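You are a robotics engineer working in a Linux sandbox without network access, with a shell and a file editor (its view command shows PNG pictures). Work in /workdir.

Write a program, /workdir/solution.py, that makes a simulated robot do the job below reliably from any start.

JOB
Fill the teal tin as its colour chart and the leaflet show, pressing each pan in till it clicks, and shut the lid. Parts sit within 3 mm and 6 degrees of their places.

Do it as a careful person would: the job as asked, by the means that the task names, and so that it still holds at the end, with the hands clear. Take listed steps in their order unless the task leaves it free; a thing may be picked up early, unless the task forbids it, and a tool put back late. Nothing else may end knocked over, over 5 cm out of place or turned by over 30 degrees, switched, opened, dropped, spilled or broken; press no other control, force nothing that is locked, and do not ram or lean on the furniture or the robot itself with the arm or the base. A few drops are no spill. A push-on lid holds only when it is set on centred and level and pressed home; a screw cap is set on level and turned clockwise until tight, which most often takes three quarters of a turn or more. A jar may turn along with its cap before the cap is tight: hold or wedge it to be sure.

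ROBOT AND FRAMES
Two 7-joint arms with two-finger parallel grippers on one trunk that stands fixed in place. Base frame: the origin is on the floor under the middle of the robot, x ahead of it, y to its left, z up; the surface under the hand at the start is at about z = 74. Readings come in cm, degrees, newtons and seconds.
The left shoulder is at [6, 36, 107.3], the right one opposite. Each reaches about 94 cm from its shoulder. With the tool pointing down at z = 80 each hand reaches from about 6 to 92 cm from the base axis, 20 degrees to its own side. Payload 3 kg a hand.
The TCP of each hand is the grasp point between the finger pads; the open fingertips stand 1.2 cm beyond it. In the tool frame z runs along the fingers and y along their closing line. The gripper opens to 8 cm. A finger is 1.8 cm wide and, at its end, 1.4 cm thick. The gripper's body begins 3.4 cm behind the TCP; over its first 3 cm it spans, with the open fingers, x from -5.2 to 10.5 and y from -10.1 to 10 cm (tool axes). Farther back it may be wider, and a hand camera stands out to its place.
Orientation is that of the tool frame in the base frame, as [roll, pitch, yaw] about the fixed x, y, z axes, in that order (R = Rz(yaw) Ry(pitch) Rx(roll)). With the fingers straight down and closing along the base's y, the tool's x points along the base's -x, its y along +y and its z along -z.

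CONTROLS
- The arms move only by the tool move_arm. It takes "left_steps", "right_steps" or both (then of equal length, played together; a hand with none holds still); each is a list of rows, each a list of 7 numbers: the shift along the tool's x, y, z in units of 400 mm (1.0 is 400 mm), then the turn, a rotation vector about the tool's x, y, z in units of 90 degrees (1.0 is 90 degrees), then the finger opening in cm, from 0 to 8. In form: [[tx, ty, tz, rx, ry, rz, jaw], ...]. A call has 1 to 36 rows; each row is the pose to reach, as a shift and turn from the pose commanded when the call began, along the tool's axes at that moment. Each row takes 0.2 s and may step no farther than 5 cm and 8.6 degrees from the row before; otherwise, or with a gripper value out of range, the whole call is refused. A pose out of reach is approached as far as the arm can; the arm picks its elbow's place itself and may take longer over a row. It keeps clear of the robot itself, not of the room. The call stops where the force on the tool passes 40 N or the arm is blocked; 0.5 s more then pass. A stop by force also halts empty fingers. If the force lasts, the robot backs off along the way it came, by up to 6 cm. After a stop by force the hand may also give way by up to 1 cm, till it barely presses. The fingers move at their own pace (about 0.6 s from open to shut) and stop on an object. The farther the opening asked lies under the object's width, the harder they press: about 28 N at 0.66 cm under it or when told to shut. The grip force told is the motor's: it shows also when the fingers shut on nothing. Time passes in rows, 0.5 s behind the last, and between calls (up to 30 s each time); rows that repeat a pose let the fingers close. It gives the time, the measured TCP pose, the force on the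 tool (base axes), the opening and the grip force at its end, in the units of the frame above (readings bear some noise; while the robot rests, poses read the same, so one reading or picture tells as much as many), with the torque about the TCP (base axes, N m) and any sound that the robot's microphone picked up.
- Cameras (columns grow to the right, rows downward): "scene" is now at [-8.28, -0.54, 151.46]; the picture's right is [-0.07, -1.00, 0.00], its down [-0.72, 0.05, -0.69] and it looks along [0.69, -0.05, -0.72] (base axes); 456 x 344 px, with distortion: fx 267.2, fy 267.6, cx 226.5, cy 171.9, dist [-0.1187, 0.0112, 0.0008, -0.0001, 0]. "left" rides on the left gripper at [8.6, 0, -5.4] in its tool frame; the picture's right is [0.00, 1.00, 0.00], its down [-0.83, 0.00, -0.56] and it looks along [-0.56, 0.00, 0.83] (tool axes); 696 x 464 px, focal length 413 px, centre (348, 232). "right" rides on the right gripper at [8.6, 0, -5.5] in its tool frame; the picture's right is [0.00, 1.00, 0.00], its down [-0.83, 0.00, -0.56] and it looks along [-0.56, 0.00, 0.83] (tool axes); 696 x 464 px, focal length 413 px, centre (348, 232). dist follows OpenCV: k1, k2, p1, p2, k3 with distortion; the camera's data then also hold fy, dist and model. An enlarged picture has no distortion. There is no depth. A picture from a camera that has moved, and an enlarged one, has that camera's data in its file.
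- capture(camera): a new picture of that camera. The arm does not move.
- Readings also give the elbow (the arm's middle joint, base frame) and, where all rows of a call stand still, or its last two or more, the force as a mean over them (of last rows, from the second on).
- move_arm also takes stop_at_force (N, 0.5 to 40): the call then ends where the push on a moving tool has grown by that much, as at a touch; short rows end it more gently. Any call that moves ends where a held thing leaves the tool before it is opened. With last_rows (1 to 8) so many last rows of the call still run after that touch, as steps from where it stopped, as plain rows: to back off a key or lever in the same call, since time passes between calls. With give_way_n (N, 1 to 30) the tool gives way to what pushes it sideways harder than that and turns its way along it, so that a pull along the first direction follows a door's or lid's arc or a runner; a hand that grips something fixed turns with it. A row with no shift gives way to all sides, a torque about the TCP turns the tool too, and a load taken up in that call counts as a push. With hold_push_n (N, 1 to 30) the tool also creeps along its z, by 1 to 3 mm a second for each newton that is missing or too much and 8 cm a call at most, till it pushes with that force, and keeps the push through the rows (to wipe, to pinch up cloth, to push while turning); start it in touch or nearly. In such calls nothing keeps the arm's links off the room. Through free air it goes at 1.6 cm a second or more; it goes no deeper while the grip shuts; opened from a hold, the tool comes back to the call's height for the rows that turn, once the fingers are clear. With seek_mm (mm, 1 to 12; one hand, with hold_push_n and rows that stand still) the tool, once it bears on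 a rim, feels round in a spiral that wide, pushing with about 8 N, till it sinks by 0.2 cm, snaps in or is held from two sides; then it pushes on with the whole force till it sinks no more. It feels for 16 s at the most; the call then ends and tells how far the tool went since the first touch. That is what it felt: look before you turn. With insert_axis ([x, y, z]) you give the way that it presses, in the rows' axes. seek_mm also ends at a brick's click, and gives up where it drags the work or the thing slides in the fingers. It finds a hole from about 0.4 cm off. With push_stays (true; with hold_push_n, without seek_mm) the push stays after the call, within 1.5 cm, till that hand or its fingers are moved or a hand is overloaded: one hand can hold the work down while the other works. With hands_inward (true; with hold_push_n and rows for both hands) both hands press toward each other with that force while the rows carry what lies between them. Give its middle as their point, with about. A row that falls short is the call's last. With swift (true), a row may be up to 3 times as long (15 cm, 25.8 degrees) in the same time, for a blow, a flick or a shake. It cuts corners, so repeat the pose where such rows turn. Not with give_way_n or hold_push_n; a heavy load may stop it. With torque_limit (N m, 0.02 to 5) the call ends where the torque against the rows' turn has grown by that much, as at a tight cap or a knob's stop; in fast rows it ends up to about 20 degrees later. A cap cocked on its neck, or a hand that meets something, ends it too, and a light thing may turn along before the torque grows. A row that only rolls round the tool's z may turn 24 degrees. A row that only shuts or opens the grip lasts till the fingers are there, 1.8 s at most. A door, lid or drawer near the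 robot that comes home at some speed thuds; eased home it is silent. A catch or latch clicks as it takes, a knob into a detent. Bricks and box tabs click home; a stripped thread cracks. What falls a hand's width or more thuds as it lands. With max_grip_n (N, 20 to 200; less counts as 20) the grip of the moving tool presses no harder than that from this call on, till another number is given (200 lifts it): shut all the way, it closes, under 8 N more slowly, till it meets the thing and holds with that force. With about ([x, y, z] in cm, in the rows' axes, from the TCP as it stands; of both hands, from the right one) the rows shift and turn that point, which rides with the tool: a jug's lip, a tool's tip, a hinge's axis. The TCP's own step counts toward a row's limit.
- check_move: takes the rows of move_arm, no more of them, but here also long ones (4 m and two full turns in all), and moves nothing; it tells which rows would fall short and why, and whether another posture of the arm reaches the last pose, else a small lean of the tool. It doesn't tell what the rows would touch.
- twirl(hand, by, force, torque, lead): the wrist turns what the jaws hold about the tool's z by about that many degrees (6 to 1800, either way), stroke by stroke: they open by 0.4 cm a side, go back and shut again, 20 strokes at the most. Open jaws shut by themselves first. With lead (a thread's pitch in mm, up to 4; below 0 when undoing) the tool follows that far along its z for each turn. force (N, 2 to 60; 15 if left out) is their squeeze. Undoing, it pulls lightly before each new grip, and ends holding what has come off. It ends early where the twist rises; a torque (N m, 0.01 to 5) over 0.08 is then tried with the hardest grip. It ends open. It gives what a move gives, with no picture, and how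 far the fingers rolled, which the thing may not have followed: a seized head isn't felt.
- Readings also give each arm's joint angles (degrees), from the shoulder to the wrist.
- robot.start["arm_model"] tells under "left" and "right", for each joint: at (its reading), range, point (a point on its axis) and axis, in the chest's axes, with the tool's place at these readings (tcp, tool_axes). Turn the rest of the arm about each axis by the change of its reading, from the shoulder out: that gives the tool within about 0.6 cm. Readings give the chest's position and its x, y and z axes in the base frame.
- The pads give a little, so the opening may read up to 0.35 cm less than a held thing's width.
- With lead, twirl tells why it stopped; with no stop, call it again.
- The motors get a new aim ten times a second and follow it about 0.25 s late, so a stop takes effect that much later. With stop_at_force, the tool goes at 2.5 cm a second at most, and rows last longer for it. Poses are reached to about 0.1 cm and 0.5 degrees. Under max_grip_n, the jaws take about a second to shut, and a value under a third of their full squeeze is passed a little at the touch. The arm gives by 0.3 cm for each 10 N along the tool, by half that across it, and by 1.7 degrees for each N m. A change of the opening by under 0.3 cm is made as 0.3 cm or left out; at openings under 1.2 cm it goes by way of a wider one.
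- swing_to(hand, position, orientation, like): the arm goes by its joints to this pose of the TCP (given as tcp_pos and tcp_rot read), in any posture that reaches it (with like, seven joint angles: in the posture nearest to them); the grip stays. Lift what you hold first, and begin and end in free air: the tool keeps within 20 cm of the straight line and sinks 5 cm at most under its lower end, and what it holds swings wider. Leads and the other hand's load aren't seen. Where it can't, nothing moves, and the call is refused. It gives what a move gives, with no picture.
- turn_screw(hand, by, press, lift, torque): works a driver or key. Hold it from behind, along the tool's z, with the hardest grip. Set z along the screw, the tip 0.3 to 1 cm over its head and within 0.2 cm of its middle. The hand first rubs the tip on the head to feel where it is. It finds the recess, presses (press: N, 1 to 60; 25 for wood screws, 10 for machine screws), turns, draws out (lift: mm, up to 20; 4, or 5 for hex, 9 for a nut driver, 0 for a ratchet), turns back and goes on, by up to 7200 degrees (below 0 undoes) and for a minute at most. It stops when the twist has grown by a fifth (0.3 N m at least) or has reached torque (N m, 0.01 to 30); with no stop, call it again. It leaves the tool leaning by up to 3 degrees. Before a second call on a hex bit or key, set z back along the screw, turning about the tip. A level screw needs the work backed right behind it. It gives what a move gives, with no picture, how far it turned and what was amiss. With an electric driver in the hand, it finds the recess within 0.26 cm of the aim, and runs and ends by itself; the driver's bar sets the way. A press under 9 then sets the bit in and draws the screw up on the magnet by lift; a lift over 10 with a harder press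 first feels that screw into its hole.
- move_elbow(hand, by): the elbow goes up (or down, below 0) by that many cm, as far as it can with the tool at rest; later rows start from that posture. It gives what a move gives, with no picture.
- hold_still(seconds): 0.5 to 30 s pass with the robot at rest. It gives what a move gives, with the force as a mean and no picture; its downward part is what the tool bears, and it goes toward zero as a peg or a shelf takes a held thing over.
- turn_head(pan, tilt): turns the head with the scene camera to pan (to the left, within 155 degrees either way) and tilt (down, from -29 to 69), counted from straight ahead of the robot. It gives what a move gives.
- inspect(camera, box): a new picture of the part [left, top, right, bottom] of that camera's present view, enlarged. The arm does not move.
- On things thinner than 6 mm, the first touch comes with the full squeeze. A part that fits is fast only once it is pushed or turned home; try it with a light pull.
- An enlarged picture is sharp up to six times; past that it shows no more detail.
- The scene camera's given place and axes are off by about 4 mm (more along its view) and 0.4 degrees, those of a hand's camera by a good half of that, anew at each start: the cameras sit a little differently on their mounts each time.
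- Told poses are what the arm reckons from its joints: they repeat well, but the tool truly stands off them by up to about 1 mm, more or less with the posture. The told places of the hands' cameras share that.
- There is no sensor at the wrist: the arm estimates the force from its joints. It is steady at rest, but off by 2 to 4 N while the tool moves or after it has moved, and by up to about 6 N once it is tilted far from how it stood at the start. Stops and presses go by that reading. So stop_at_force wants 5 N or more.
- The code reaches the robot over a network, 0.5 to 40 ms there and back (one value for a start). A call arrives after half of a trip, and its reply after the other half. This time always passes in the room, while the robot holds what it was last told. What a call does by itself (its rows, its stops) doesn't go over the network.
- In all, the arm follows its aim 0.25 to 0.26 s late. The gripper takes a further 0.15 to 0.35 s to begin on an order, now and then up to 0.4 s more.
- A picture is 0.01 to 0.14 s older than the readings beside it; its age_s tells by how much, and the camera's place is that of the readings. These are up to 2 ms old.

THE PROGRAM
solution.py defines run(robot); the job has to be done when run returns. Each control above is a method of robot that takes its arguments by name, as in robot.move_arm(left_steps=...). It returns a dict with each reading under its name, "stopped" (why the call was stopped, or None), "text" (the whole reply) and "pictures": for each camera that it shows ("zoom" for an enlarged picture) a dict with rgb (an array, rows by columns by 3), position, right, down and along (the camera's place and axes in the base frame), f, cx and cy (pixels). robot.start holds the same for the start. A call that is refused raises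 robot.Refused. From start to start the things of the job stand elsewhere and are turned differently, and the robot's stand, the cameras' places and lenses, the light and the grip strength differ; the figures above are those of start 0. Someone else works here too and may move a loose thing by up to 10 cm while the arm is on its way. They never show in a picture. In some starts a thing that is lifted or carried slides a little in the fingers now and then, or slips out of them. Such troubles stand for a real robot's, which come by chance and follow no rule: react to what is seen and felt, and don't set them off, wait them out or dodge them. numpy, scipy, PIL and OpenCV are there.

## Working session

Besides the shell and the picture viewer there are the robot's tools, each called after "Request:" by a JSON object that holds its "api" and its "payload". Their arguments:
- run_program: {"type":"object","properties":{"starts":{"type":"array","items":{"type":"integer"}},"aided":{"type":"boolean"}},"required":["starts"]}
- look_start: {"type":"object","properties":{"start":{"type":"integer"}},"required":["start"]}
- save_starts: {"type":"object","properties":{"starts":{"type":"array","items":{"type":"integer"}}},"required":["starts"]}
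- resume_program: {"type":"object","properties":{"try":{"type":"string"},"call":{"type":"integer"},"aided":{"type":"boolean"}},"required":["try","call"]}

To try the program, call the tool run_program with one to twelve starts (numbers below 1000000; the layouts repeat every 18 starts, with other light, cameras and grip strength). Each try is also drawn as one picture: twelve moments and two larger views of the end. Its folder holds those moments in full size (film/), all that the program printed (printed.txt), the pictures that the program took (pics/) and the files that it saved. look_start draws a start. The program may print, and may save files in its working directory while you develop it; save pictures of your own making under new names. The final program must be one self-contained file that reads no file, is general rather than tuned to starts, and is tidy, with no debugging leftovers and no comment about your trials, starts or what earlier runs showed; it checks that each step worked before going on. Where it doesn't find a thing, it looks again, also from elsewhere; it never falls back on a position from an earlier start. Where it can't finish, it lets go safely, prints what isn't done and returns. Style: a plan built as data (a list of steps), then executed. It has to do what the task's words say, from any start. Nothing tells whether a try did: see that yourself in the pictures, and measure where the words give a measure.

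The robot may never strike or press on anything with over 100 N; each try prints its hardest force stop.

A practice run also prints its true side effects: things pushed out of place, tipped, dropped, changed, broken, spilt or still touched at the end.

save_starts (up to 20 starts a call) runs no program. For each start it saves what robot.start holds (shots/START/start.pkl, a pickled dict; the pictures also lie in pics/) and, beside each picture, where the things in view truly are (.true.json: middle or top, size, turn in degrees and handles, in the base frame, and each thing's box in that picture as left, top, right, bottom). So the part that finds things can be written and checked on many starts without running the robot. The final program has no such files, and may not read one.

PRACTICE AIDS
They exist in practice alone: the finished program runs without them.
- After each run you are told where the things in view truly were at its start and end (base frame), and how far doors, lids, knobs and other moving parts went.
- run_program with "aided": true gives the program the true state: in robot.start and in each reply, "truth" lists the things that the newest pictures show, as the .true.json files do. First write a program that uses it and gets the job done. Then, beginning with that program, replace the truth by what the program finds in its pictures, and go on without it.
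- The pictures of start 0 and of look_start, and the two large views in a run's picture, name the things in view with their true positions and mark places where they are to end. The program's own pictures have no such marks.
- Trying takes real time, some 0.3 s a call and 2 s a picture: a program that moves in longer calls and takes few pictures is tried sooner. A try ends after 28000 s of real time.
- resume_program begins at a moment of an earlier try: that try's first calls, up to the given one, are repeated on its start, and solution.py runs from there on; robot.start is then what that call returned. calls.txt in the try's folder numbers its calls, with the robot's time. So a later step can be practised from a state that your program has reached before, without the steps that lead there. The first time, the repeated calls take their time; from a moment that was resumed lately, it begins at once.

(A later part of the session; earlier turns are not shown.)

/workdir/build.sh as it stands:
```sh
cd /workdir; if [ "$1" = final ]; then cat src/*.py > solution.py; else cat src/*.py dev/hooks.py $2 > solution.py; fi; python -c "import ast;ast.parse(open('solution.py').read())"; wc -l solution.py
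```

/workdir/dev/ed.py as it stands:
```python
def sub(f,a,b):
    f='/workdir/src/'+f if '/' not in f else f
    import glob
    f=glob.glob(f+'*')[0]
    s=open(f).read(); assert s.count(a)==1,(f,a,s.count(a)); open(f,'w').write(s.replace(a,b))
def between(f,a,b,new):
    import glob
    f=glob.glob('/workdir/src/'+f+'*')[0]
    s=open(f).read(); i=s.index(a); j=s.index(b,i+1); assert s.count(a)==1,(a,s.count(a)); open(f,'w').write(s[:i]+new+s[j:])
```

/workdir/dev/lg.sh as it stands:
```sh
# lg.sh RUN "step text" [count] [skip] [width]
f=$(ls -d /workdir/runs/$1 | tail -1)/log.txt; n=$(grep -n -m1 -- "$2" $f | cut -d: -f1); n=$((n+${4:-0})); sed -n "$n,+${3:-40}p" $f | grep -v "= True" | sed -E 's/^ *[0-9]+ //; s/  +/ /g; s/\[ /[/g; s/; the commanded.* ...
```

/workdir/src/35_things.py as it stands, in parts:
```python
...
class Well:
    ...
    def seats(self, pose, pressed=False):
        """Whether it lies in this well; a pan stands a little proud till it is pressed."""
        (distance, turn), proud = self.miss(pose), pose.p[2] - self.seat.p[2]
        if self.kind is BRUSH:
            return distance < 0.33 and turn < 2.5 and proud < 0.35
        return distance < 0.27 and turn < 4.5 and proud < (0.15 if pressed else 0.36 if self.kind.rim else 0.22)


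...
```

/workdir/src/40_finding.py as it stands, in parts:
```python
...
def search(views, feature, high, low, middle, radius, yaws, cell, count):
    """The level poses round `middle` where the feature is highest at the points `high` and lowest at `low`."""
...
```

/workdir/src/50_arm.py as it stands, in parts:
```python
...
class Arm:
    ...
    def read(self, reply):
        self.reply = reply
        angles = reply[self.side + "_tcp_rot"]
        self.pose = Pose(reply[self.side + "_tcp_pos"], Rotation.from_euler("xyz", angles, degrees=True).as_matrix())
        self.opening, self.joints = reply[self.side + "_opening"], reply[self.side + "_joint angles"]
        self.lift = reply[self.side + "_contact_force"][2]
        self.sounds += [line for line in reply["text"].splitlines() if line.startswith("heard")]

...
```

Request:
{"api": "run_program", "payload": {"starts": [76,78,80,84,85]}}

```text
start 76: the program ran to its end; ended at 582 s after 491 calls; force stops 0; side effects: none; picture: runs/038_start76/film.png
truly, at the start (base frame, cm): teal tin middle [62.3, -4.2, 74.8], turned -89.0 degrees; white eraser middle [60.0, -35.7, 75.4], turned -7.0 degrees; travel brush middle [70.6, -30.5, 76.2], turned -90.0 degrees; large green pan middle [52.3, 20.3, 75.4], turned -167.0 degrees; large red pan middle [66.1, 20.9, 75.4], turned -53.0 degrees; large grey pan middle [69.3, 13.3, 75.4], turned 2.0 degrees; large blue pan middle [61.6, 28.7, 75.4], turned -169.0 degrees; large yellow pan middle [51.5, 8.5, 74.8], turned 53.0 degrees; large brown pan middle [61.1, 14.5, 75.4], turned -4.0 degrees; large pink pan middle [71.0, 26.1, 75.4], turned 18.0 degrees; large black pan middle [65.4, 14.3, 75.4], turned 180.0 degrees; large teal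 pan middle [58.0, 19.7, 75.4], turned -124.0 degrees; large purple pan middle [51.0, -22.7, 75.4], turned 32.0 degrees; large beige pan middle [54.9, -34.8, 75.4], turned 55.0 degrees; large orange pan middle [53.5, -39.9, 75.4], turned 5.0 degrees; round gold pan middle [64.1, -30.0, 75.4], turned 155.0 degrees
truly, at the end (base frame, cm): teal tin middle [62.7, -4.3, 74.8], turned -89.0 degrees; white eraser middle [59.3, -12.8, 75.1], turned -89.0 degrees; travel brush middle [62.7, -4.4, 75.5], turned -89.0 degrees; large green pan middle [59.2, 2.2, 75.1], turned -89.0 degrees; large red pan middle [66.2, -0.5, 75.1], turned 91.0 degrees; large grey pan middle [59.2, -5.9, 75.1], turned -89.0 degrees; large blue pan middle [66.3, -8.6, 75.1], turned -89.0 degrees; large yellow pan middle [66.1, 4.9, 75.1], turned 90.0 degrees; large brown pan middle [59.2, -3.2, 75.1], turned -90.0 degrees; large pink pan middle [66.2, -3.2, 75.1], turned 91.0 degrees; large black pan middle [59.3, -8.6, 75.1], turned 91.0 degrees; large teal pan middle [59.1, 4.9, 75.1], turned -89.0 degrees; large purple pan middle [66.2, -5.9, 75.1], turned 90.0 degrees; large beige pan middle [59.2, -0.5, 75.1], turned 90.0 degrees; large orange pan middle [66.2, 2.2, 75.1], turned -89.0 degrees; round gold pan middle [66.3, -12.8, 75.1], turned 46.0 degrees
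The tin is filled and shut.
calls 491 real 297 s

start 78: the program ran to its end; ended at 780 s after 617 calls; force stops 0; side effects: none; picture: runs/038_start78/film.png
truly, at the start (base frame, cm): teal tin middle [75.6, -15.6, 74.8], turned -99.0 degrees; white eraser middle [68.1, -51.2, 75.2], turned -143.0 degrees; travel brush middle [80.6, -40.5, 76.2], turned -90.0 degrees; large green pan middle [71.1, 16.9, 75.4], turned -58.0 degrees; large red pan middle [63.1, 11.3, 75.4], turned 25.0 degrees; large grey pan middle [61.6, -1.2, 75.2], turned 34.0 degrees; large blue pan middle [71.8, 8.2, 75.4], turned 18.0 degrees; large yellow pan middle [64.1, 5.1, 75.4], turned 62.0 degrees; large brown pan middle [77.0, 16.9, 75.4], turned 63.0 degrees; large pink pan middle [76.7, 2.0, 75.4], turned 120.0 degrees; large black pan middle [81.8, 9.2, 75.4], turned 6.0 degrees; large teal pan middle [76.2, 11.5, 75.4], turned 14.0 degrees; large purple pan middle [66.1, -32.2, 75.4], turned 72.0 degrees; large beige pan middle [61.0, -37.1, 75.4], turned 80.0 degrees; large orange pan middle [61.7, -52.3, 74.8], turned 79.0 degrees; round gold pan middle [74.5, -39.3, 75.4], turned 2.0 degrees
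truly, at the end (base frame, cm): teal tin middle [73.7, -15.3, 74.8], turned -99.0 degrees; white eraser middle [68.8, -23.1, 75.1], turned -99.0 degrees; travel brush middle [73.6, -15.2, 75.5], turned -99.0 degrees; large green pan middle [71.2, -8.3, 75.1], turned -99.0 degrees; large red pan middle [77.7, -12.1, 75.1], turned -99.0 degrees; large grey pan middle [69.9, -16.3, 75.1], turned -100.0 degrees; large blue pan middle [76.4, -20.1, 75.1], turned -99.0 degrees; large yellow pan middle [78.6, -6.7, 75.1], turned -99.0 degrees; large brown pan middle [70.4, -13.6, 75.1], turned -99.0 degrees; large pink pan middle [77.3, -14.7, 75.1], turned 81.0 degrees; large black pan middle [69.5, -18.9, 75.1], turned -99.0 degrees; large teal pan middle [71.7, -5.6, 75.1], turned 82.0 degrees; large purple pan middle [76.9, -17.4, 75.1], turned 81.0 degrees; large beige pan middle [70.8, -11.0, 75.1], turned 81.0 degrees; large orange pan middle [78.1, -9.4, 75.1], turned 81.0 degrees; round gold pan middle [75.7, -24.2, 75.1], turned -93.0 degrees
bring the tin within reach: the fingers have met the tin's wall
The tin is filled and shut.
calls 617 real 395 s

start 80: the program ran to its end; ended at 699 s after 572 calls; force stops 0; side effects: none; picture: runs/038_start80/film.png
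truly, at the start (base frame, cm): teal tin middle [67.3, -5.5, 74.8], turned -90.0 degrees; white eraser middle [67.8, -40.9, 75.3], turned 13.0 degrees; travel brush middle [75.6, -30.5, 76.2], turned -90.0 degrees; large green pan middle [55.3, 28.1, 75.4], turned 47.0 degrees; large red pan middle [60.8, 20.3, 75.4], turned -100.0 degrees; large grey pan middle [56.3, 8.6, 75.2], turned 25.0 degrees; large blue pan middle [61.0, 25.5, 75.4], turned -60.0 degrees; large yellow pan middle [68.2, 27.3, 75.4], turned -144.0 degrees; large brown pan middle [66.6, 14.8, 75.4], turned 81.0 degrees; large pink pan middle [73.5, 19.2, 75.4], turned -119.0 degrees; large black pan middle [59.0, 15.7, 75.4], turned 102.0 degrees; large teal pan middle [72.0, 12.4, 75.4], turned 113.0 degrees; large purple pan middle [57.4, -30.6, 75.4], turned 167.0 degrees; large beige pan middle [70.8, -20.1, 75.3], turned -112.0 degrees; large orange pan middle [60.6, -39.3, 75.4], turned 98.0 degrees; round gold pan middle [69.5, -29.5, 75.4], turned -7.0 degrees
truly, at the end (base frame, cm): teal tin middle [69.6, -5.7, 74.8], turned -90.0 degrees; white eraser middle [66.2, -14.1, 75.1], turned -90.0 degrees; travel brush middle [69.5, -5.7, 75.5], turned -90.0 degrees; large green pan middle [66.0, 0.8, 75.1], turned 90.0 degrees; large red pan middle [73.1, -1.9, 75.1], turned -89.0 degrees; large grey pan middle [66.1, -7.3, 75.1], turned 90.0 degrees; large blue pan middle [73.1, -10.0, 75.1], turned 90.0 degrees; large yellow pan middle [73.0, 3.5, 75.1], turned -90.0 degrees; large brown pan middle [66.1, -4.6, 75.1], turned 90.0 degrees; large pink pan middle [73.1, -4.6, 75.1], turned -90.0 degrees; large black pan middle [66.1, -10.0, 75.1], turned 90.0 degrees; large teal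 pan middle [66.0, 3.5, 75.1], turned 90.0 degrees; large purple pan middle [73.1, -7.3, 75.1], turned 90.0 degrees; large beige pan middle [66.1, -1.9, 75.1], turned 90.0 degrees; large orange pan middle [73.0, 0.8, 75.1], turned 91.0 degrees; round gold pan middle [73.1, -14.2, 75.1], turned -15.0 degrees
The tin is filled and shut.
calls 572 real 355 s

start 84: the program ran to its end; ended at 765 s after 601 calls; force stops 0; side effects: none; picture: runs/038_start84/film.png
truly, at the start (base frame, cm): teal tin middle [76.3, -15.9, 74.8], turned -88.0 degrees; white eraser middle [67.7, -49.9, 75.4], turned -71.0 degrees; travel brush middle [80.0, -39.8, 76.2], turned -88.0 degrees; large green pan middle [65.6, 16.2, 75.4], turned -139.0 degrees; large red pan middle [65.8, 7.8, 75.4], turned -179.0 degrees; large grey pan middle [63.3, 2.9, 75.4], turned -88.0 degrees; large blue pan middle [80.1, 9.4, 75.4], turned -92.0 degrees; large yellow pan middle [77.2, 16.5, 75.4], turned -96.0 degrees; large brown pan middle [74.3, 4.7, 75.4], turned -108.0 degrees; large pink pan middle [60.1, 17.3, 75.4], turned 78.0 degrees; large black pan middle [67.4, -0.3, 75.4], turned -1.0 degrees; large teal pan middle [81.7, 1.2, 75.4], turned -24.0 degrees; large purple pan middle [64.6, -28.3, 75.1], turned 95.0 degrees; large beige pan middle [66.3, -39.6, 75.4], turned 145.0 degrees; large orange pan middle [61.0, -51.6, 75.2], turned -148.0 degrees; round gold pan middle [71.8, -38.6, 75.4], turned 129.0 degrees
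truly, at the end (base frame, cm): teal tin middle [72.8, -15.5, 74.8], turned -96.0 degrees; white eraser middle [68.5, -23.5, 75.1], turned -96.0 degrees; travel brush middle [72.8, -15.4, 75.5], turned -96.0 degrees; large green pan middle [69.9, -8.6, 75.1], turned -95.0 degrees; large red pan middle [76.6, -12.0, 75.1], turned 85.0 degrees; large grey pan middle [69.1, -16.7, 75.1], turned -95.0 degrees; large blue pan middle [75.8, -20.1, 75.1], turned -96.0 degrees; large yellow pan middle [77.2, -6.6, 75.1], turned -95.0 degrees; large brown pan middle [69.4, -14.0, 75.1], turned -96.0 degrees; large pink pan middle [76.4, -14.7, 75.1], turned -95.0 degrees; large black pan middle [68.9, -19.4, 75.1], turned -95.0 degrees; large teal pan middle [70.2, -6.0, 75.1], turned 84.0 degrees; large purple pan middle [76.1, -17.4, 75.1], turned 84.0 degrees; large beige pan middle [69.7, -11.3, 75.1], turned 85.0 degrees; large orange pan middle [76.9, -9.3, 75.1], turned -95.0 degrees; round gold pan middle [75.4, -24.3, 75.1], turned 14.0 degrees
The tin is filled and shut.
calls 601 real 376 s

start 85: the program ran to its end; ended at 761 s after 593 calls; force stops 0; side effects: none; picture: runs/038_start85/film.png
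truly, at the start (base frame, cm): teal tin middle [75.0, -2.0, 74.8], turned -92.0 degrees; white eraser middle [69.4, -33.6, 75.4], turned 14.0 degrees; travel brush middle [80.6, -25.5, 76.2], turned -90.0 degrees; large green pan middle [61.9, 32.1, 75.4], turned -123.0 degrees; large red pan middle [75.6, 14.5, 75.4], turned -179.0 degrees; large grey pan middle [60.9, 18.7, 75.4], turned -166.0 degrees; large blue pan middle [71.4, 30.8, 75.4], turned -84.0 degrees; large yellow pan middle [75.5, 25.7, 75.4], turned -19.0 degrees; large brown pan middle [67.4, 14.6, 75.4], turned -115.0 degrees; large pink pan middle [80.2, 31.8, 75.4], turned 0.0 degrees; large black pan middle [80.4, 22.2, 75.4], turned -46.0 degrees; large teal pan middle [61.3, 13.2, 75.1], turned -75.0 degrees; large purple pan middle [68.6, -24.5, 75.4], turned -144.0 degrees; large beige pan middle [76.5, -25.2, 75.4], turned -132.0 degrees; large orange pan middle [64.1, -33.6, 75.4], turned -93.0 degrees; round gold pan middle [63.1, -27.6, 75.4], turned -74.0 degrees
truly, at the end (base frame, cm): teal tin middle [71.1, -2.1, 74.8], turned -99.0 degrees; white eraser middle [66.3, -9.9, 75.1], turned -98.0 degrees; travel brush middle [71.1, -2.2, 75.5], turned -99.0 degrees; large green pan middle [68.7, 4.9, 75.1], turned -99.0 degrees; large red pan middle [75.2, 1.1, 75.1], turned -99.0 degrees; large grey pan middle [67.4, -3.1, 75.1], turned -99.0 degrees; large blue pan middle [73.9, -6.9, 75.1], turned -99.0 degrees; large yellow pan middle [76.0, 6.4, 75.1], turned 81.0 degrees; large brown pan middle [67.8, -0.5, 75.1], turned -100.0 degrees; large pink pan middle [74.7, -1.6, 75.1], turned 80.0 degrees; large black pan middle [67.0, -5.8, 75.1], turned 81.0 degrees; large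 teal pan middle [69.1, 7.5, 75.1], turned -99.0 degrees; large purple pan middle [74.3, -4.2, 75.1], turned 82.0 degrees; large beige pan middle [68.3, 2.2, 75.1], turned 81.0 degrees; large orange pan middle [75.6, 3.8, 75.1], turned 81.0 degrees; round gold pan middle [73.2, -11.1, 75.1], turned -137.0 degrees
set in the back row, pan 5: the pan is not where it was
The tin is filled and shut.
calls 593 real 370 s
```

```bash
cd /workdir; grep -E "watch_tin|locate_tin p|STEP" runs/038_start80/log.txt | python -c "
import sys,re,numpy as np
last=None;step=''
for l in sys.stdin:
    if 'STEP' in l: step=l.split('STEP')[1].strip(); continue
    p=np.array(re.search(r'Fit\(\(\[([^]]*)\]',l).group(1).split(),float)
    if last is not None and np.linalg.norm((p-last)[:2])>0.22: print(l.split()[1],step,last,p)
    last=p
"; sh dev/lg.sh '038_start80' 'STEP lower the lid' 12 0 150; sh dev/lg.sh '038_start78' 'STEP bring the tin' 12 0 190; for f in runs/038*/log.txt; do awk '/STEP set in the brush/{p=1} p&&/see_in/{q=1} q&&/= \(/{print; exit}' $f; done
```

```text
c72 bring the tin within reach [67.38 -5.57 74.8 ] [68.79 -5.57 74.83]
c561 #### STEP lower the lid
c561 lower_lid
c562 . r 14 [88.31 -13.69 89.51] [173.8 21. 178.9] F [-0. 0. 2.] o 0.0
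c563 . r 3 [88.32 -13.69 89.53] [173.8 21. 178.9] F [-0. 0. 2.] o 0.0
c564 . r 5 [88.22 -13.5 85.62] [173.8 21.1 179.4] F [-0. -0. 2.] o 0.0
c565 . r 20 [73.61 -13.63 88.18] [178. 7.8 -179.5] F [0. -0. 0.] o 0.0
c566 . r 16 [65.48 -13.73 79.14] [-179.9 0.1 -179.4] F [-1. 0. -0.] o 0.0
c566 #### STEP press the lid shut
c566 snap_lid
c567 . r 3 [65.4 -5.74 79.1 ] [-179.8 0. -179.4] F [-1. -0. 1.] o 0.0 heard: click
c567 push_home right [65.4 -5.74 77.85] 1.8 25
c568 . r 2 [65.42 -5.75 79.37] [-179.9 0.1 -179.4] F [-0. -0. 1.] o 0.0
c569 . r 13 [65.39 -5.72 77.62] [-179.9 0.1 -179.4] F [-2. -2. 6.] o 0.0
c48 #### STEP bring the tin within reach
c48 bring_tin_near
c49 . l 7 [57.75 14.52 107.4 ] [180. -0.2 157.5] F [-1. 1. -0.] o 8.0
c50 . l swing_to [37.99 39.9 107.33] [-179.9 -0.1 179.8] F [-1. -1. -1.] o 8.0
c51 . r 17 [77.48 -4.69 79.43] [-179.7 -0.3 171.2] F [0. -0. -0.] o 1.35
c52 watch_tin p52 ([75.55 -15.59 74.82] y-98.8 t0.1) s1.00 n666) d [-0.1 0.01 -0.01] 0.1
c53 . r 2 [77.25 -4.56 77.09] [179.8 0.3 171.1] F [2. -1. 1.] o 1.35
c54 . r 6 [77.3 -4.45 76.88] [179.8 0.2 171.1] F [2. -1. 0.] o 1.35 stopped in row 3 (right hand): the force on the tool changed by as much as was asked
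c54 !! bring_tin_near the fingers have met the tin's wall
c54 recover
c55 . r 5 [77.31 -4.49 79.93] [179.8 0.3 171.1] F [0. -2. -1.] o 1.35
c56 . r 11 [57.21 -13.27 107.3 ] [-179.9 0. -156.3] F [1. -1. 0.] o 1.35
c57 . r swing_to [38. -39.94 107.28] [180. 0.1 179.9] F [2. -1. -0.] o 1.35
 285 c477     = ([-0.06  0.06  0.73] y179.9 t89.1)
 383 c603     = ([-0.14  0.03  0.76] y179.5 t89.4)
 343 c558     = ([-0.06 -0.04  0.8 ] y179.8 t89.7)
 364 c587     = ([-0.18  0.1   0.74] y-178.0 t90.0)
 357 c579     = ([-0.03  0.01  0.86] y-179.2 t89.6)
```

```bash
cd /workdir; python - <<'E'
exec(open('dev/ed.py').read())
sub('35','distance < 0.33 and turn < 2.5 and proud < 0.35','distance < 0.33 and turn < 3.5 and proud < 0.35')
E
sh build.sh dev
```

```text
2436 solution.py
```

Request:
{"api": "run_program", "payload": {"starts": [86,87,88,89,90,91,92,93,94,95,96,97]}}

```text
start 86: the program ran to its end; ended at 591 s after 491 calls; force stops 0; side effects: none; picture: runs/039_start86/film.png
truly, at the start (base frame, cm): teal tin middle [57.3, -15.5, 74.8], turned -90.0 degrees; white eraser middle [52.8, -43.3, 75.4], turned 171.0 degrees; travel brush middle [65.3, -41.3, 76.2], turned -94.0 degrees; large green pan middle [46.4, 18.4, 75.4], turned 153.0 degrees; large red pan middle [48.3, 9.5, 75.4], turned -96.0 degrees; large grey pan middle [45.6, 2.8, 75.4], turned -63.0 degrees; large blue pan middle [56.3, 19.2, 75.4], turned -20.0 degrees; large yellow pan middle [52.1, 5.2, 75.4], turned -177.0 degrees; large brown pan middle [66.3, 11.3, 75.4], turned 40.0 degrees; large pink pan middle [61.5, 16.9, 75.4], turned 38.0 degrees; large black pan middle [59.0, -1.5, 75.1], turned 86.0 degrees; large teal pan middle [63.3, 5.0, 75.4], turned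 37.0 degrees; large purple pan middle [58.6, -31.0, 75.4], turned 166.0 degrees; large beige pan middle [52.7, -35.9, 75.4], turned -171.0 degrees; large orange pan middle [44.3, -46.5, 75.4], turned 43.0 degrees; round gold pan middle [60.9, -42.2, 75.4], turned 68.0 degrees
truly, at the end (base frame, cm): teal tin middle [57.6, -15.3, 74.8], turned -90.0 degrees; white eraser middle [54.0, -23.7, 75.1], turned 90.0 degrees; travel brush middle [57.7, -15.3, 75.5], turned -90.0 degrees; large green pan middle [54.2, -8.7, 75.1], turned 90.0 degrees; large red pan middle [61.1, -11.5, 75.1], turned 90.0 degrees; large grey pan middle [54.1, -16.8, 75.1], turned -92.0 degrees; large blue pan middle [61.1, -19.6, 75.1], turned -89.0 degrees; large yellow pan middle [61.2, -6.1, 75.1], turned -90.0 degrees; large brown pan middle [54.1, -14.1, 75.1], turned -91.0 degrees; large pink pan middle [61.1, -14.2, 75.1], turned -91.0 degrees; large black pan middle [54.1, -19.5, 75.1], turned 90.0 degrees; large teal pan middle [54.2, -6.0, 75.1], turned 90.0 degrees; large purple pan middle [61.1, -16.9, 75.1], turned 90.0 degrees; large beige pan middle [54.1, -11.4, 75.1], turned 90.0 degrees; large orange pan middle [61.2, -8.8, 75.1], turned 90.0 degrees; round gold pan middle [61.1, -23.8, 75.1], turned 120.0 degrees
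The tin is filled and shut.
calls 491 real 335 s

start 87: the program ran to its end; ended at 1069 s after 732 calls; force stops 0; side effects: none; picture: runs/039_start87/film.png
truly, at the start (base frame, cm): teal tin middle [82.6, -15.7, 74.8], turned 76.0 degrees; white eraser middle [74.9, -45.4, 75.4], turned -151.0 degrees; travel brush middle [85.6, -40.5, 76.2], turned -90.0 degrees; large green pan middle [70.1, 17.2, 75.4], turned -32.0 degrees; large red pan middle [70.2, 10.0, 75.4], turned 18.0 degrees; large grey pan middle [70.0, 2.8, 75.4], turned 10.0 degrees; large blue pan middle [75.4, 11.4, 75.4], turned -63.0 degrees; large yellow pan middle [81.3, 15.3, 75.4], turned -98.0 degrees; large brown pan middle [74.8, 3.4, 75.4], turned 118.0 degrees; large pink pan middle [86.6, 16.3, 75.4], turned -9.0 degrees; large black pan middle [84.3, 9.5, 75.4], turned -88.0 degrees; large teal pan middle [84.3, 2.9, 75.4], turned -83.0 degrees; large purple pan middle [68.7, -34.9, 75.4], turned 14.0 degrees; large beige pan middle [79.2, -37.0, 75.4], turned -145.0 degrees; large orange pan middle [62.9, -45.8, 75.1], turned 51.0 degrees; round gold pan middle [75.0, -31.9, 75.4], turned 17.0 degrees
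truly, at the end (base frame, cm): teal tin middle [76.2, -15.4, 74.8], turned 97.0 degrees; white eraser middle [78.6, -6.5, 75.1], turned 97.0 degrees; travel brush middle [76.2, -15.4, 75.5], turned 98.0 degrees; large green pan middle [80.6, -21.4, 75.1], turned 97.0 degrees; large red pan middle [73.3, -19.6, 75.1], turned 97.0 degrees; large grey pan middle [79.5, -13.4, 75.1], turned 97.0 degrees; large blue pan middle [72.2, -11.6, 75.1], turned 97.0 degrees; large yellow pan middle [74.0, -25.0, 75.1], turned 97.0 degrees; large brown pan middle [79.9, -16.1, 75.1], turned -83.0 degrees; large pink pan middle [72.9, -17.0, 75.1], turned 97.0 degrees; large black pan middle [79.2, -10.7, 75.1], turned -83.0 degrees; large teal pan middle [80.9, -24.1, 75.1], turned -83.0 degrees; large purple pan middle [72.6, -14.3, 75.1], turned 96.0 degrees; large beige pan middle [80.2, -18.7, 75.1], turned -83.0 degrees; large orange pan middle [73.6, -22.3, 75.1], turned -83.0 degrees; round gold pan middle [71.7, -7.5, 75.1], turned 179.0 degrees
set in the back row, pan 2: the pan is not where it was
set in the brush: the brush is not where it was
set in the brush: the brush is not where it was
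set in the brush: the brush is not where it was
The tin is filled and shut.
calls 732 real 547 s

start 88: the program ran to its end; ended at 665 s after 543 calls; force stops 0; side effects: none; picture: runs/039_start88/film.png
truly, at the start (base frame, cm): teal tin middle [63.6, -10.4, 74.8], turned -91.0 degrees; white eraser middle [59.9, -45.2, 75.4], turned -56.0 degrees; travel brush middle [70.6, -35.5, 76.2], turned -90.0 degrees; large green pan middle [53.3, 18.5, 75.4], turned -18.0 degrees; large red pan middle [53.0, 12.6, 75.4], turned -108.0 degrees; large grey pan middle [51.2, 5.9, 75.4], turned -32.0 degrees; large blue pan middle [49.9, 23.6, 75.4], turned -173.0 degrees; large yellow pan middle [60.7, 20.8, 75.4], turned 96.0 degrees; large brown pan middle [59.6, 2.5, 75.1], turned -85.0 degrees; large pink pan middle [71.5, 22.9, 75.4], turned 110.0 degrees; large black pan middle [63.7, 10.5, 75.4], turned -78.0 degrees; large teal pan middle [69.8, 9.5, 75.4], turned -3.0 degrees; large purple pan middle [51.1, -39.4, 75.4], turned 49.0 degrees; large beige pan middle [54.9, -24.4, 75.1], turned -97.0 degrees; large orange pan middle [54.4, -45.9, 75.3], turned -62.0 degrees; round gold pan middle [63.7, -24.8, 75.2], turned -95.0 degrees
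truly, at the end (base frame, cm): teal tin middle [64.0, -9.9, 74.8], turned -91.0 degrees; white eraser middle [60.3, -18.4, 75.1], turned -91.0 degrees; travel brush middle [63.9, -10.0, 75.5], turned -91.0 degrees; large green pan middle [60.6, -3.3, 75.1], turned -92.0 degrees; large red pan middle [67.5, -6.2, 75.1], turned 88.0 degrees; large grey pan middle [60.4, -11.4, 75.1], turned -91.0 degrees; large blue pan middle [67.3, -14.3, 75.1], turned 88.0 degrees; large yellow pan middle [67.7, -0.8, 75.1], turned 88.0 degrees; large brown pan middle [60.5, -8.7, 75.1], turned 88.0 degrees; large pink pan middle [67.5, -8.9, 75.1], turned 89.0 degrees; large black pan middle [60.3, -14.1, 75.1], turned -91.0 degrees; large teal pan middle [60.7, -0.6, 75.1], turned -92.0 degrees; large purple pan middle [67.4, -11.6, 75.1], turned 88.0 degrees; large beige pan middle [60.5, -6.0, 75.1], turned -91.0 degrees; large orange pan middle [67.6, -3.5, 75.1], turned -92.0 degrees; round gold pan middle [67.2, -18.5, 75.1], turned -169.0 degrees
set in the back row, pan 4: the pan is not where it was
The tin is filled and shut.
calls 543 real 362 s

start 89: the program ran to its end; ended at 710 s after 555 calls; force stops 0; side effects: none; picture: runs/039_start89/film.png
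truly, at the start (base frame, cm): teal tin middle [62.3, -5.5, 74.8], turned -90.0 degrees; white eraser middle [56.4, -40.7, 75.4], turned -168.0 degrees; travel brush middle [70.6, -30.5, 76.2], turned -90.0 degrees; large green pan middle [52.8, 25.4, 75.4], turned -81.0 degrees; large red pan middle [52.7, 19.5, 75.4], turned -68.0 degrees; large grey pan middle [55.1, 10.0, 75.4], turned 1.0 degrees; large blue pan middle [60.8, 27.5, 75.4], turned -6.0 degrees; large yellow pan middle [61.3, 19.5, 75.4], turned -88.0 degrees; large brown pan middle [64.8, 9.0, 75.2], turned -160.0 degrees; large pink pan middle [66.2, 24.9, 75.4], turned -44.0 degrees; large black pan middle [67.2, 19.3, 75.4], turned 32.0 degrees; large teal pan middle [70.1, 8.4, 74.8], turned 78.0 degrees; large purple pan middle [64.9, -19.7, 75.2], turned -102.0 degrees; large beige pan middle [51.2, -27.6, 75.4], turned 33.0 degrees; large orange pan middle [51.1, -40.8, 75.3], turned 151.0 degrees; round gold pan middle [63.6, -25.2, 75.4], turned -33.0 degrees
truly, at the end (base frame, cm): teal tin middle [62.7, -5.5, 74.8], turned -90.0 degrees; white eraser middle [59.2, -14.0, 75.1], turned 90.0 degrees; travel brush middle [62.7, -5.5, 75.5], turned -90.0 degrees; large green pan middle [59.2, 1.0, 75.1], turned -90.0 degrees; large red pan middle [66.2, -1.7, 75.1], turned -90.0 degrees; large grey pan middle [59.2, -7.1, 75.1], turned -90.0 degrees; large blue pan middle [66.2, -9.8, 75.1], turned 90.0 degrees; large yellow pan middle [66.2, 3.7, 75.1], turned -90.0 degrees; large brown pan middle [59.2, -4.4, 75.1], turned 90.0 degrees; large pink pan middle [66.2, -4.4, 75.1], turned 90.0 degrees; large black pan middle [59.2, -9.8, 75.1], turned 90.0 degrees; large teal pan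 middle [59.2, 3.7, 75.1], turned -90.0 degrees; large purple pan middle [66.2, -7.1, 75.1], turned 90.0 degrees; large beige pan middle [59.2, -1.7, 75.1], turned -89.0 degrees; large orange pan middle [66.2, 1.0, 75.1], turned 91.0 degrees; round gold pan middle [66.2, -14.0, 75.1], turned -146.0 degrees
The tin is filled and shut.
calls 555 real 384 s

start 90: the program ran to its end; ended at 652 s after 523 calls; force stops 0; side effects: none; picture: runs/039_start90/film.png
truly, at the start (base frame, cm): teal tin middle [66.1, -6.3, 74.8], turned -83.0 degrees; white eraser middle [61.5, -36.1, 75.4], turned 149.0 degrees; travel brush middle [75.6, -30.5, 76.2], turned -90.0 degrees; large green pan middle [58.2, 27.9, 75.4], turned -89.0 degrees; large red pan middle [55.9, 24.4, 75.4], turned -93.0 degrees; large grey pan middle [55.3, 13.9, 75.4], turned -136.0 degrees; large blue pan middle [55.5, 20.3, 75.4], turned -72.0 degrees; large yellow pan middle [68.6, 20.1, 75.4], turned 144.0 degrees; large brown pan middle [67.9, 26.3, 75.4], turned 121.0 degrees; large pink pan middle [62.7, 15.1, 75.4], turned -23.0 degrees; large black pan middle [76.4, 23.0, 75.4], turned -91.0 degrees; large teal pan middle [70.8, 11.4, 75.4], turned -77.0 degrees; large purple pan middle [69.5, -33.7, 75.4], turned -167.0 degrees; large beige pan middle [55.9, -29.0, 75.4], turned 6.0 degrees; large orange pan middle [65.7, -42.1, 75.1], turned 37.0 degrees; round gold pan middle [63.5, -21.9, 75.4], turned -114.0 degrees
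truly, at the end (base frame, cm): teal tin middle [66.6, -6.3, 74.8], turned -84.0 degrees; white eraser middle [64.0, -15.1, 75.1], turned 96.0 degrees; travel brush middle [66.6, -6.3, 75.5], turned -84.0 degrees; large green pan middle [62.5, -0.2, 75.1], turned -84.0 degrees; large red pan middle [69.7, -2.1, 75.1], turned 96.0 degrees; large grey pan middle [63.3, -8.3, 75.1], turned -84.0 degrees; large blue pan middle [70.6, -10.2, 75.1], turned -84.0 degrees; large yellow pan middle [69.1, 3.2, 75.1], turned -84.0 degrees; large brown pan middle [63.0, -5.6, 75.1], turned 96.0 degrees; large pink pan middle [70.0, -4.8, 75.1], turned 96.0 degrees; large black pan middle [63.6, -10.9, 75.1], turned -84.0 degrees; large teal pan middle [62.2, 2.5, 75.1], turned 96.0 degrees; large purple pan middle [70.3, -7.5, 75.1], turned 96.0 degrees; large beige pan middle [62.7, -2.9, 75.1], turned -84.0 degrees; large orange pan middle [69.4, 0.6, 75.1], turned 97.0 degrees; round gold pan middle [71.0, -14.4, 75.1], turned 140.0 degrees
The tin is filled and shut.
calls 523 real 357 s

start 91: the program ran to its end; ended at 677 s after 542 calls; force stops 0; side effects: none; picture: runs/039_start91/film.png
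truly, at the start (base frame, cm): teal tin middle [56.6, -0.7, 74.8], turned -92.0 degrees; white eraser middle [53.4, -29.1, 75.4], turned 47.0 degrees; travel brush middle [64.9, -25.8, 76.2], turned -95.0 degrees; large green pan middle [47.9, 33.8, 75.4], turned -113.0 degrees; large red pan middle [56.9, 21.5, 75.4], turned 165.0 degrees; large grey pan middle [48.7, 20.4, 75.4], turned -97.0 degrees; large blue pan middle [58.6, 32.3, 75.4], turned -92.0 degrees; large yellow pan middle [56.2, 27.4, 75.4], turned 65.0 degrees; large brown pan middle [56.9, 14.3, 75.1], turned 95.0 degrees; large pink pan middle [64.6, 29.3, 75.4], turned 61.0 degrees; large black pan middle [65.5, 24.5, 75.4], turned -97.0 degrees; large teal pan middle [47.1, 27.1, 75.4], turned -173.0 degrees; large purple pan middle [48.0, -29.1, 75.4], turned 19.0 degrees; large beige pan middle [47.7, -21.2, 75.4], turned 20.0 degrees; large orange pan middle [58.6, -34.5, 75.4], turned 16.0 degrees; round gold pan middle [59.8, -20.3, 75.4], turned 119.0 degrees
truly, at the end (base frame, cm): teal tin middle [56.9, -0.5, 74.8], turned -92.0 degrees; white eraser middle [53.1, -8.9, 75.1], turned -92.0 degrees; travel brush middle [56.9, -0.5, 75.5], turned -92.0 degrees; large green pan middle [53.6, 6.1, 75.1], turned -92.0 degrees; large red pan middle [60.5, 3.2, 75.1], turned 88.0 degrees; large grey pan middle [53.4, -2.0, 75.1], turned 88.0 degrees; large blue pan middle [60.3, -4.9, 75.1], turned -92.0 degrees; large yellow pan middle [60.7, 8.6, 75.1], turned 88.0 degrees; large brown pan middle [53.5, 0.7, 75.1], turned 88.0 degrees; large pink pan middle [60.5, 0.5, 75.1], turned 87.0 degrees; large black pan middle [53.3, -4.7, 75.1], turned -92.0 degrees; large teal pan middle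 [53.7, 8.8, 75.1], turned -92.0 degrees; large purple pan middle [60.4, -2.2, 75.1], turned -92.0 degrees; large beige pan middle [53.5, 3.4, 75.1], turned 89.0 degrees; large orange pan middle [60.6, 5.9, 75.1], turned -92.0 degrees; round gold pan middle [60.2, -9.1, 75.1], turned 96.0 degrees
set in the back row, pan 6: the left hand was stopped in row 13 (left hand): the held thing left the tool
set in the front row, pan 4: the left hand was stopped in row 9 (left hand): the held thing left the tool
The tin is filled and shut.
calls 542 real 374 s

start 92: the program ran to its end; ended at 1112 s after 792 calls; force stops 0; side effects: none; picture: runs/039_start92/film.png
truly, at the start (base frame, cm): teal tin middle [78.9, -17.7, 74.8], turned 163.0 degrees; white eraser middle [76.0, -51.2, 75.2], turned 37.0 degrees; travel brush middle [85.6, -40.5, 76.2], turned -90.0 degrees; large green pan middle [68.3, 16.1, 75.4], turned -86.0 degrees; large red pan middle [66.1, 9.9, 75.4], turned 174.0 degrees; large grey pan middle [84.2, -1.2, 75.2], turned 95.0 degrees; large blue pan middle [78.9, 18.9, 75.4], turned 16.0 degrees; large yellow pan middle [73.8, 19.3, 75.4], turned -163.0 degrees; large brown pan middle [76.3, 2.9, 75.4], turned -86.0 degrees; large pink pan middle [84.4, 19.9, 75.3], turned -118.0 degrees; large black pan middle [83.1, 8.0, 75.4], turned 152.0 degrees; large teal pan middle [80.3, 13.9, 75.4], turned -99.0 degrees; large purple pan middle [70.1, -45.9, 75.4], turned -127.0 degrees; large beige pan middle [81.1, -36.2, 75.4], turned 75.0 degrees; large orange pan middle [67.7, -51.4, 75.2], turned -145.0 degrees; round gold pan middle [70.6, -40.3, 75.4], turned -67.0 degrees
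truly, at the end (base frame, cm): teal tin middle [72.6, -17.0, 74.8], turned 157.0 degrees; white eraser middle [66.3, -10.4, 75.1], turned 157.0 degrees; travel brush middle [72.6, -17.0, 75.5], turned 157.0 degrees; large green pan middle [80.0, -16.4, 75.1], turned 156.0 degrees; large red pan middle [74.7, -21.7, 75.1], turned -23.0 degrees; large grey pan middle [72.5, -13.1, 75.1], turned 157.0 degrees; large blue pan middle [67.3, -18.5, 75.1], turned 156.0 degrees; large yellow pan middle [79.7, -23.9, 75.1], turned -23.0 degrees; large brown pan middle [75.0, -14.2, 75.1], turned -23.0 degrees; large pink pan middle [72.2, -20.6, 75.1], turned 156.0 degrees; large black pan middle [70.0, -12.1, 75.1], turned 156.0 degrees; large teal pan middle [82.4, -17.4, 75.1], turned -23.0 degrees; large purple pan middle [69.8, -19.6, 75.1], turned 157.0 degrees; large beige pan middle [77.5, -15.3, 75.1], turned 158.0 degrees; large orange pan middle [77.2, -22.8, 75.1], turned 157.0 degrees; round gold pan middle [63.4, -16.8, 75.1], turned 130.0 degrees
set in the back row, pan 5: the pan is not where it was
The tin is filled and shut.
calls 792 real 591 s

start 93: the program ran to its end; ended at 805 s after 600 calls; force stops 0; side effects: none; picture: runs/039_start93/film.png
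truly, at the start (base frame, cm): teal tin middle [64.2, -17.1, 74.8], turned 96.0 degrees; white eraser middle [58.8, -44.8, 75.4], turned 88.0 degrees; travel brush middle [70.6, -40.5, 76.2], turned -90.0 degrees; large green pan middle [53.0, 16.5, 75.4], turned 38.0 degrees; large red pan middle [62.3, -1.4, 75.2], turned -96.0 degrees; large grey pan middle [51.9, -2.2, 75.1], turned 37.0 degrees; large blue pan middle [63.2, 16.1, 75.4], turned -82.0 degrees; large yellow pan middle [55.0, 10.3, 75.4], turned 138.0 degrees; large brown pan middle [69.9, 3.1, 75.4], turned -137.0 degrees; large pink pan middle [72.6, 21.7, 75.1], turned -94.0 degrees; large black pan middle [71.3, 9.6, 75.4], turned -87.0 degrees; large teal pan middle [69.6, -1.9, 75.1], turned -71.0 degrees; large purple pan middle [52.0, -32.9, 75.4], turned -172.0 degrees; large beige pan middle [66.8, -45.1, 75.4], turned 37.0 degrees; large orange pan middle [54.8, -51.8, 74.8], turned -86.0 degrees; round gold pan middle [59.8, -33.4, 75.4], turned 14.0 degrees
truly, at the end (base frame, cm): teal tin middle [63.6, -17.1, 74.8], turned 97.0 degrees; white eraser middle [66.1, -8.3, 75.1], turned -84.0 degrees; travel brush middle [63.6, -17.0, 75.5], turned 97.0 degrees; large green pan middle [67.8, -23.2, 75.1], turned 96.0 degrees; large red pan middle [60.6, -21.3, 75.1], turned -84.0 degrees; large grey pan middle [66.9, -15.1, 75.1], turned 96.0 degrees; large blue pan middle [59.6, -13.2, 75.1], turned 97.0 degrees; large yellow pan middle [61.2, -26.7, 75.1], turned -84.0 degrees; large brown pan middle [67.2, -17.8, 75.1], turned -82.0 degrees; large pink pan middle [60.2, -18.6, 75.1], turned -84.0 degrees; large black pan middle [66.6, -12.4, 75.1], turned 97.0 degrees; large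 teal pan middle [68.1, -25.9, 75.1], turned 96.0 degrees; large purple pan middle [59.9, -15.9, 75.1], turned -83.0 degrees; large beige pan middle [67.5, -20.5, 75.1], turned 97.0 degrees; large orange pan middle [60.9, -24.0, 75.1], turned 97.0 degrees; round gold pan middle [59.1, -9.1, 75.1], turned -161.0 degrees
The tin is filled and shut.
calls 600 real 427 s

start 94: the program ran to its end; ended at 598 s after 501 calls; force stops 0; side effects: none; picture: runs/039_start94/film.png
truly, at the start (base frame, cm): teal tin middle [62.3, -4.1, 74.8], turned -89.0 degrees; white eraser middle [60.0, -35.7, 75.4], turned -7.0 degrees; travel brush middle [70.6, -30.5, 76.2], turned -90.0 degrees; large green pan middle [52.3, 20.3, 75.4], turned -167.0 degrees; large red pan middle [66.1, 20.9, 75.4], turned -53.0 degrees; large grey pan middle [69.3, 13.3, 75.4], turned 2.0 degrees; large blue pan middle [61.6, 28.7, 75.4], turned -169.0 degrees; large yellow pan middle [51.5, 8.5, 74.8], turned 53.0 degrees; large brown pan middle [61.1, 14.5, 75.4], turned -4.0 degrees; large pink pan middle [71.0, 26.1, 75.4], turned 18.0 degrees; large black pan middle [65.4, 14.3, 75.4], turned 180.0 degrees; large teal pan middle [58.0, 19.7, 75.4], turned -124.0 degrees; large purple pan middle [51.0, -22.7, 75.4], turned 32.0 degrees; large beige pan middle [54.9, -34.8, 75.4], turned 55.0 degrees; large orange pan middle [53.5, -39.9, 75.4], turned 5.0 degrees; round gold pan middle [64.1, -30.0, 75.4], turned 155.0 degrees
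truly, at the end (base frame, cm): teal tin middle [62.9, -4.2, 74.8], turned -90.0 degrees; white eraser middle [59.4, -12.7, 75.1], turned -90.0 degrees; travel brush middle [63.0, -4.1, 75.5], turned -90.0 degrees; large green pan middle [59.4, 2.3, 75.1], turned -89.0 degrees; large red pan middle [66.4, -0.3, 75.1], turned 91.0 degrees; large grey pan middle [59.4, -5.8, 75.1], turned -90.0 degrees; large blue pan middle [66.5, -8.4, 75.1], turned -90.0 degrees; large yellow pan middle [66.3, 5.1, 75.1], turned 91.0 degrees; large brown pan middle [59.4, -3.1, 75.1], turned -90.0 degrees; large pink pan middle [66.4, -3.0, 75.1], turned 90.0 degrees; large black pan middle [59.5, -8.5, 75.1], turned 90.0 degrees; large teal pan middle [59.3, 5.0, 75.1], turned -90.0 degrees; large purple pan middle [66.4, -5.7, 75.1], turned 91.0 degrees; large beige pan middle [59.4, -0.4, 75.1], turned 91.0 degrees; large orange pan middle [66.4, 2.4, 75.1], turned -91.0 degrees; round gold pan middle [66.5, -12.6, 75.1], turned 111.0 degrees
set in the round pan: the round pan is not where it was
The tin is filled and shut.
calls 501 real 347 s

start 95: the program ran to its end; ended at 971 s after 697 calls; force stops 0; side effects: none; picture: runs/039_start95/film.png
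truly, at the start (base frame, cm): teal tin middle [66.3, -11.6, 74.8], turned 4.0 degrees; white eraser middle [64.2, -38.0, 75.4], turned -55.0 degrees; travel brush middle [75.6, -35.5, 76.2], turned -90.0 degrees; large green pan middle [66.3, 8.7, 75.4], turned -77.0 degrees; large red pan middle [69.4, 15.7, 75.4], turned 89.0 degrees; large grey pan middle [58.1, 9.5, 75.4], turned 27.0 degrees; large blue pan middle [66.7, 23.3, 75.4], turned -168.0 degrees; large yellow pan middle [64.8, 4.7, 75.4], turned 99.0 degrees; large brown pan middle [75.9, 5.2, 75.4], turned -132.0 degrees; large pink pan middle [57.8, 24.4, 75.4], turned -126.0 degrees; large black pan middle [60.6, 14.9, 75.4], turned 134.0 degrees; large teal pan middle [71.3, 4.2, 75.3], turned -8.0 degrees; large purple pan middle [61.8, -28.2, 75.4], turned -45.0 degrees; large beige pan middle [57.8, -35.5, 75.4], turned -86.0 degrees; large orange pan middle [65.5, -47.4, 74.8], turned -87.0 degrees; round gold pan middle [70.7, -30.7, 75.4], turned -96.0 degrees
truly, at the end (base frame, cm): teal tin middle [67.3, -15.3, 74.8], turned 5.0 degrees; white eraser middle [76.0, -18.1, 75.1], turned 5.0 degrees; travel brush middle [67.3, -15.3, 75.5], turned 5.0 degrees; large green pan middle [61.1, -19.3, 75.1], turned 6.0 degrees; large red pan middle [63.2, -12.1, 75.1], turned -175.0 degrees; large grey pan middle [69.1, -18.6, 75.1], turned -174.0 degrees; large blue pan middle [71.2, -11.4, 75.1], turned -175.0 degrees; large yellow pan middle [57.8, -12.6, 75.1], turned -175.0 degrees; large brown pan middle [66.5, -18.9, 75.1], turned 5.0 degrees; large pink pan middle [65.9, -11.9, 75.1], turned 5.0 degrees; large black pan middle [71.8, -18.4, 75.1], turned 5.0 degrees; large teal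 pan middle [58.4, -19.6, 75.1], turned 5.0 degrees; large purple pan middle [68.6, -11.7, 75.1], turned 5.0 degrees; large beige pan middle [63.8, -19.1, 75.1], turned 5.0 degrees; large orange pan middle [60.5, -12.4, 75.1], turned 5.0 degrees; round gold pan middle [75.4, -11.1, 75.1], turned -108.0 degrees
bring the tin within reach: the fingers have met the tin's wall
set in the front row, pan 1: no hand gets at the part for the front row, pan 1
set in the front row, pan 3: the pan is not where it was
The tin is filled and shut.
calls 697 real 547 s

start 96: the program ran to its end; ended at 755 s after 594 calls; force stops 0; side effects: none; picture: runs/039_start96/film.png
truly, at the start (base frame, cm): teal tin middle [75.6, -15.6, 74.8], turned -99.0 degrees; white eraser middle [68.1, -51.3, 75.2], turned -143.0 degrees; travel brush middle [80.6, -40.5, 76.2], turned -90.0 degrees; large green pan middle [71.1, 16.9, 75.4], turned -58.0 degrees; large red pan middle [63.1, 11.3, 75.4], turned 25.0 degrees; large grey pan middle [61.6, -1.2, 75.2], turned 33.0 degrees; large blue pan middle [71.8, 8.2, 75.4], turned 18.0 degrees; large yellow pan middle [64.1, 5.1, 75.4], turned 62.0 degrees; large brown pan middle [77.0, 16.9, 75.4], turned 62.0 degrees; large pink pan middle [76.7, 2.0, 75.4], turned 120.0 degrees; large black pan middle [81.8, 9.2, 75.4], turned 5.0 degrees; large teal pan middle [76.2, 11.5, 75.4], turned 14.0 degrees; large purple pan middle [66.1, -32.2, 75.4], turned 72.0 degrees; large beige pan middle [61.0, -37.1, 75.4], turned 80.0 degrees; large orange pan middle [61.7, -52.3, 74.8], turned 79.0 degrees; round gold pan middle [74.5, -39.3, 75.4], turned 2.0 degrees
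truly, at the end (base frame, cm): teal tin middle [73.4, -15.4, 74.8], turned -99.0 degrees; white eraser middle [68.5, -23.3, 75.1], turned -99.0 degrees; travel brush middle [73.4, -15.4, 75.5], turned -99.0 degrees; large green pan middle [71.0, -8.4, 75.1], turned -99.0 degrees; large red pan middle [77.5, -12.2, 75.1], turned -100.0 degrees; large grey pan middle [69.7, -16.4, 75.1], turned -100.0 degrees; large blue pan middle [76.1, -20.2, 75.1], turned -100.0 degrees; large yellow pan middle [78.3, -6.9, 75.1], turned -100.0 degrees; large brown pan middle [70.1, -13.7, 75.1], turned -99.0 degrees; large pink pan middle [77.0, -14.9, 75.1], turned 80.0 degrees; large black pan middle [69.2, -19.1, 75.1], turned -100.0 degrees; large teal pan middle [71.4, -5.7, 75.1], turned 81.0 degrees; large purple pan middle [76.6, -17.5, 75.1], turned 80.0 degrees; large beige pan middle [70.5, -11.1, 75.1], turned 80.0 degrees; large orange pan middle [77.9, -9.6, 75.1], turned 80.0 degrees; round gold pan middle [75.4, -24.4, 75.1], turned -90.0 degrees
The tin is filled and shut.
calls 594 real 404 s

start 97: the program ran to its end; ended at 666 s after 531 calls; force stops 0; side effects: none; picture: runs/039_start97/film.png
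truly, at the start (base frame, cm): teal tin middle [57.3, -15.5, 74.8], turned -90.0 degrees; white eraser middle [58.0, -42.3, 75.4], turned -42.0 degrees; travel brush middle [65.6, -40.5, 76.2], turned -90.0 degrees; large green pan middle [48.2, 16.6, 75.4], turned -86.0 degrees; large red pan middle [55.8, 8.3, 75.4], turned 49.0 degrees; large grey pan middle [50.5, 7.2, 75.4], turned 101.0 degrees; large blue pan middle [62.4, 12.3, 75.4], turned 66.0 degrees; large yellow pan middle [59.9, -1.3, 75.1], turned 73.0 degrees; large brown pan middle [56.1, 3.3, 75.4], turned -86.0 degrees; large pink pan middle [64.6, 18.8, 75.4], turned 131.0 degrees; large black pan middle [62.0, 7.4, 75.4], turned -88.0 degrees; large teal pan middle [64.1, 3.3, 75.4], turned -83.0 degrees; large purple pan middle [50.9, -35.7, 75.4], turned -45.0 degrees; large beige pan middle [50.9, -41.3, 75.4], turned -34.0 degrees; large orange pan middle [43.8, -48.6, 75.3], turned 79.0 degrees; round gold pan middle [59.9, -30.1, 75.3], turned -128.0 degrees
truly, at the end (base frame, cm): teal tin middle [57.8, -15.2, 74.8], turned -91.0 degrees; white eraser middle [54.1, -23.7, 75.1], turned -90.0 degrees; travel brush middle [57.7, -15.1, 75.5], turned -91.0 degrees; large green pan middle [54.4, -8.6, 75.1], turned 89.0 degrees; large red pan middle [61.3, -11.4, 75.1], turned -91.0 degrees; large grey pan middle [54.2, -16.7, 75.1], turned 89.0 degrees; large blue pan middle [61.2, -19.5, 75.1], turned -91.0 degrees; large yellow pan middle [61.4, -6.0, 75.1], turned -91.0 degrees; large brown pan middle [54.3, -14.0, 75.1], turned -91.0 degrees; large pink pan middle [61.3, -14.1, 75.1], turned -91.0 degrees; large black pan middle [54.2, -19.4, 75.1], turned -91.0 degrees; large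 teal pan middle [54.4, -5.9, 75.1], turned 89.0 degrees; large purple pan middle [61.2, -16.8, 75.1], turned -91.0 degrees; large beige pan middle [54.3, -11.3, 75.1], turned -91.0 degrees; large orange pan middle [61.4, -8.7, 75.1], turned 90.0 degrees; round gold pan middle [61.1, -23.7, 75.1], turned 175.0 degrees
The tin is filled and shut.
calls 531 real 370 s
```

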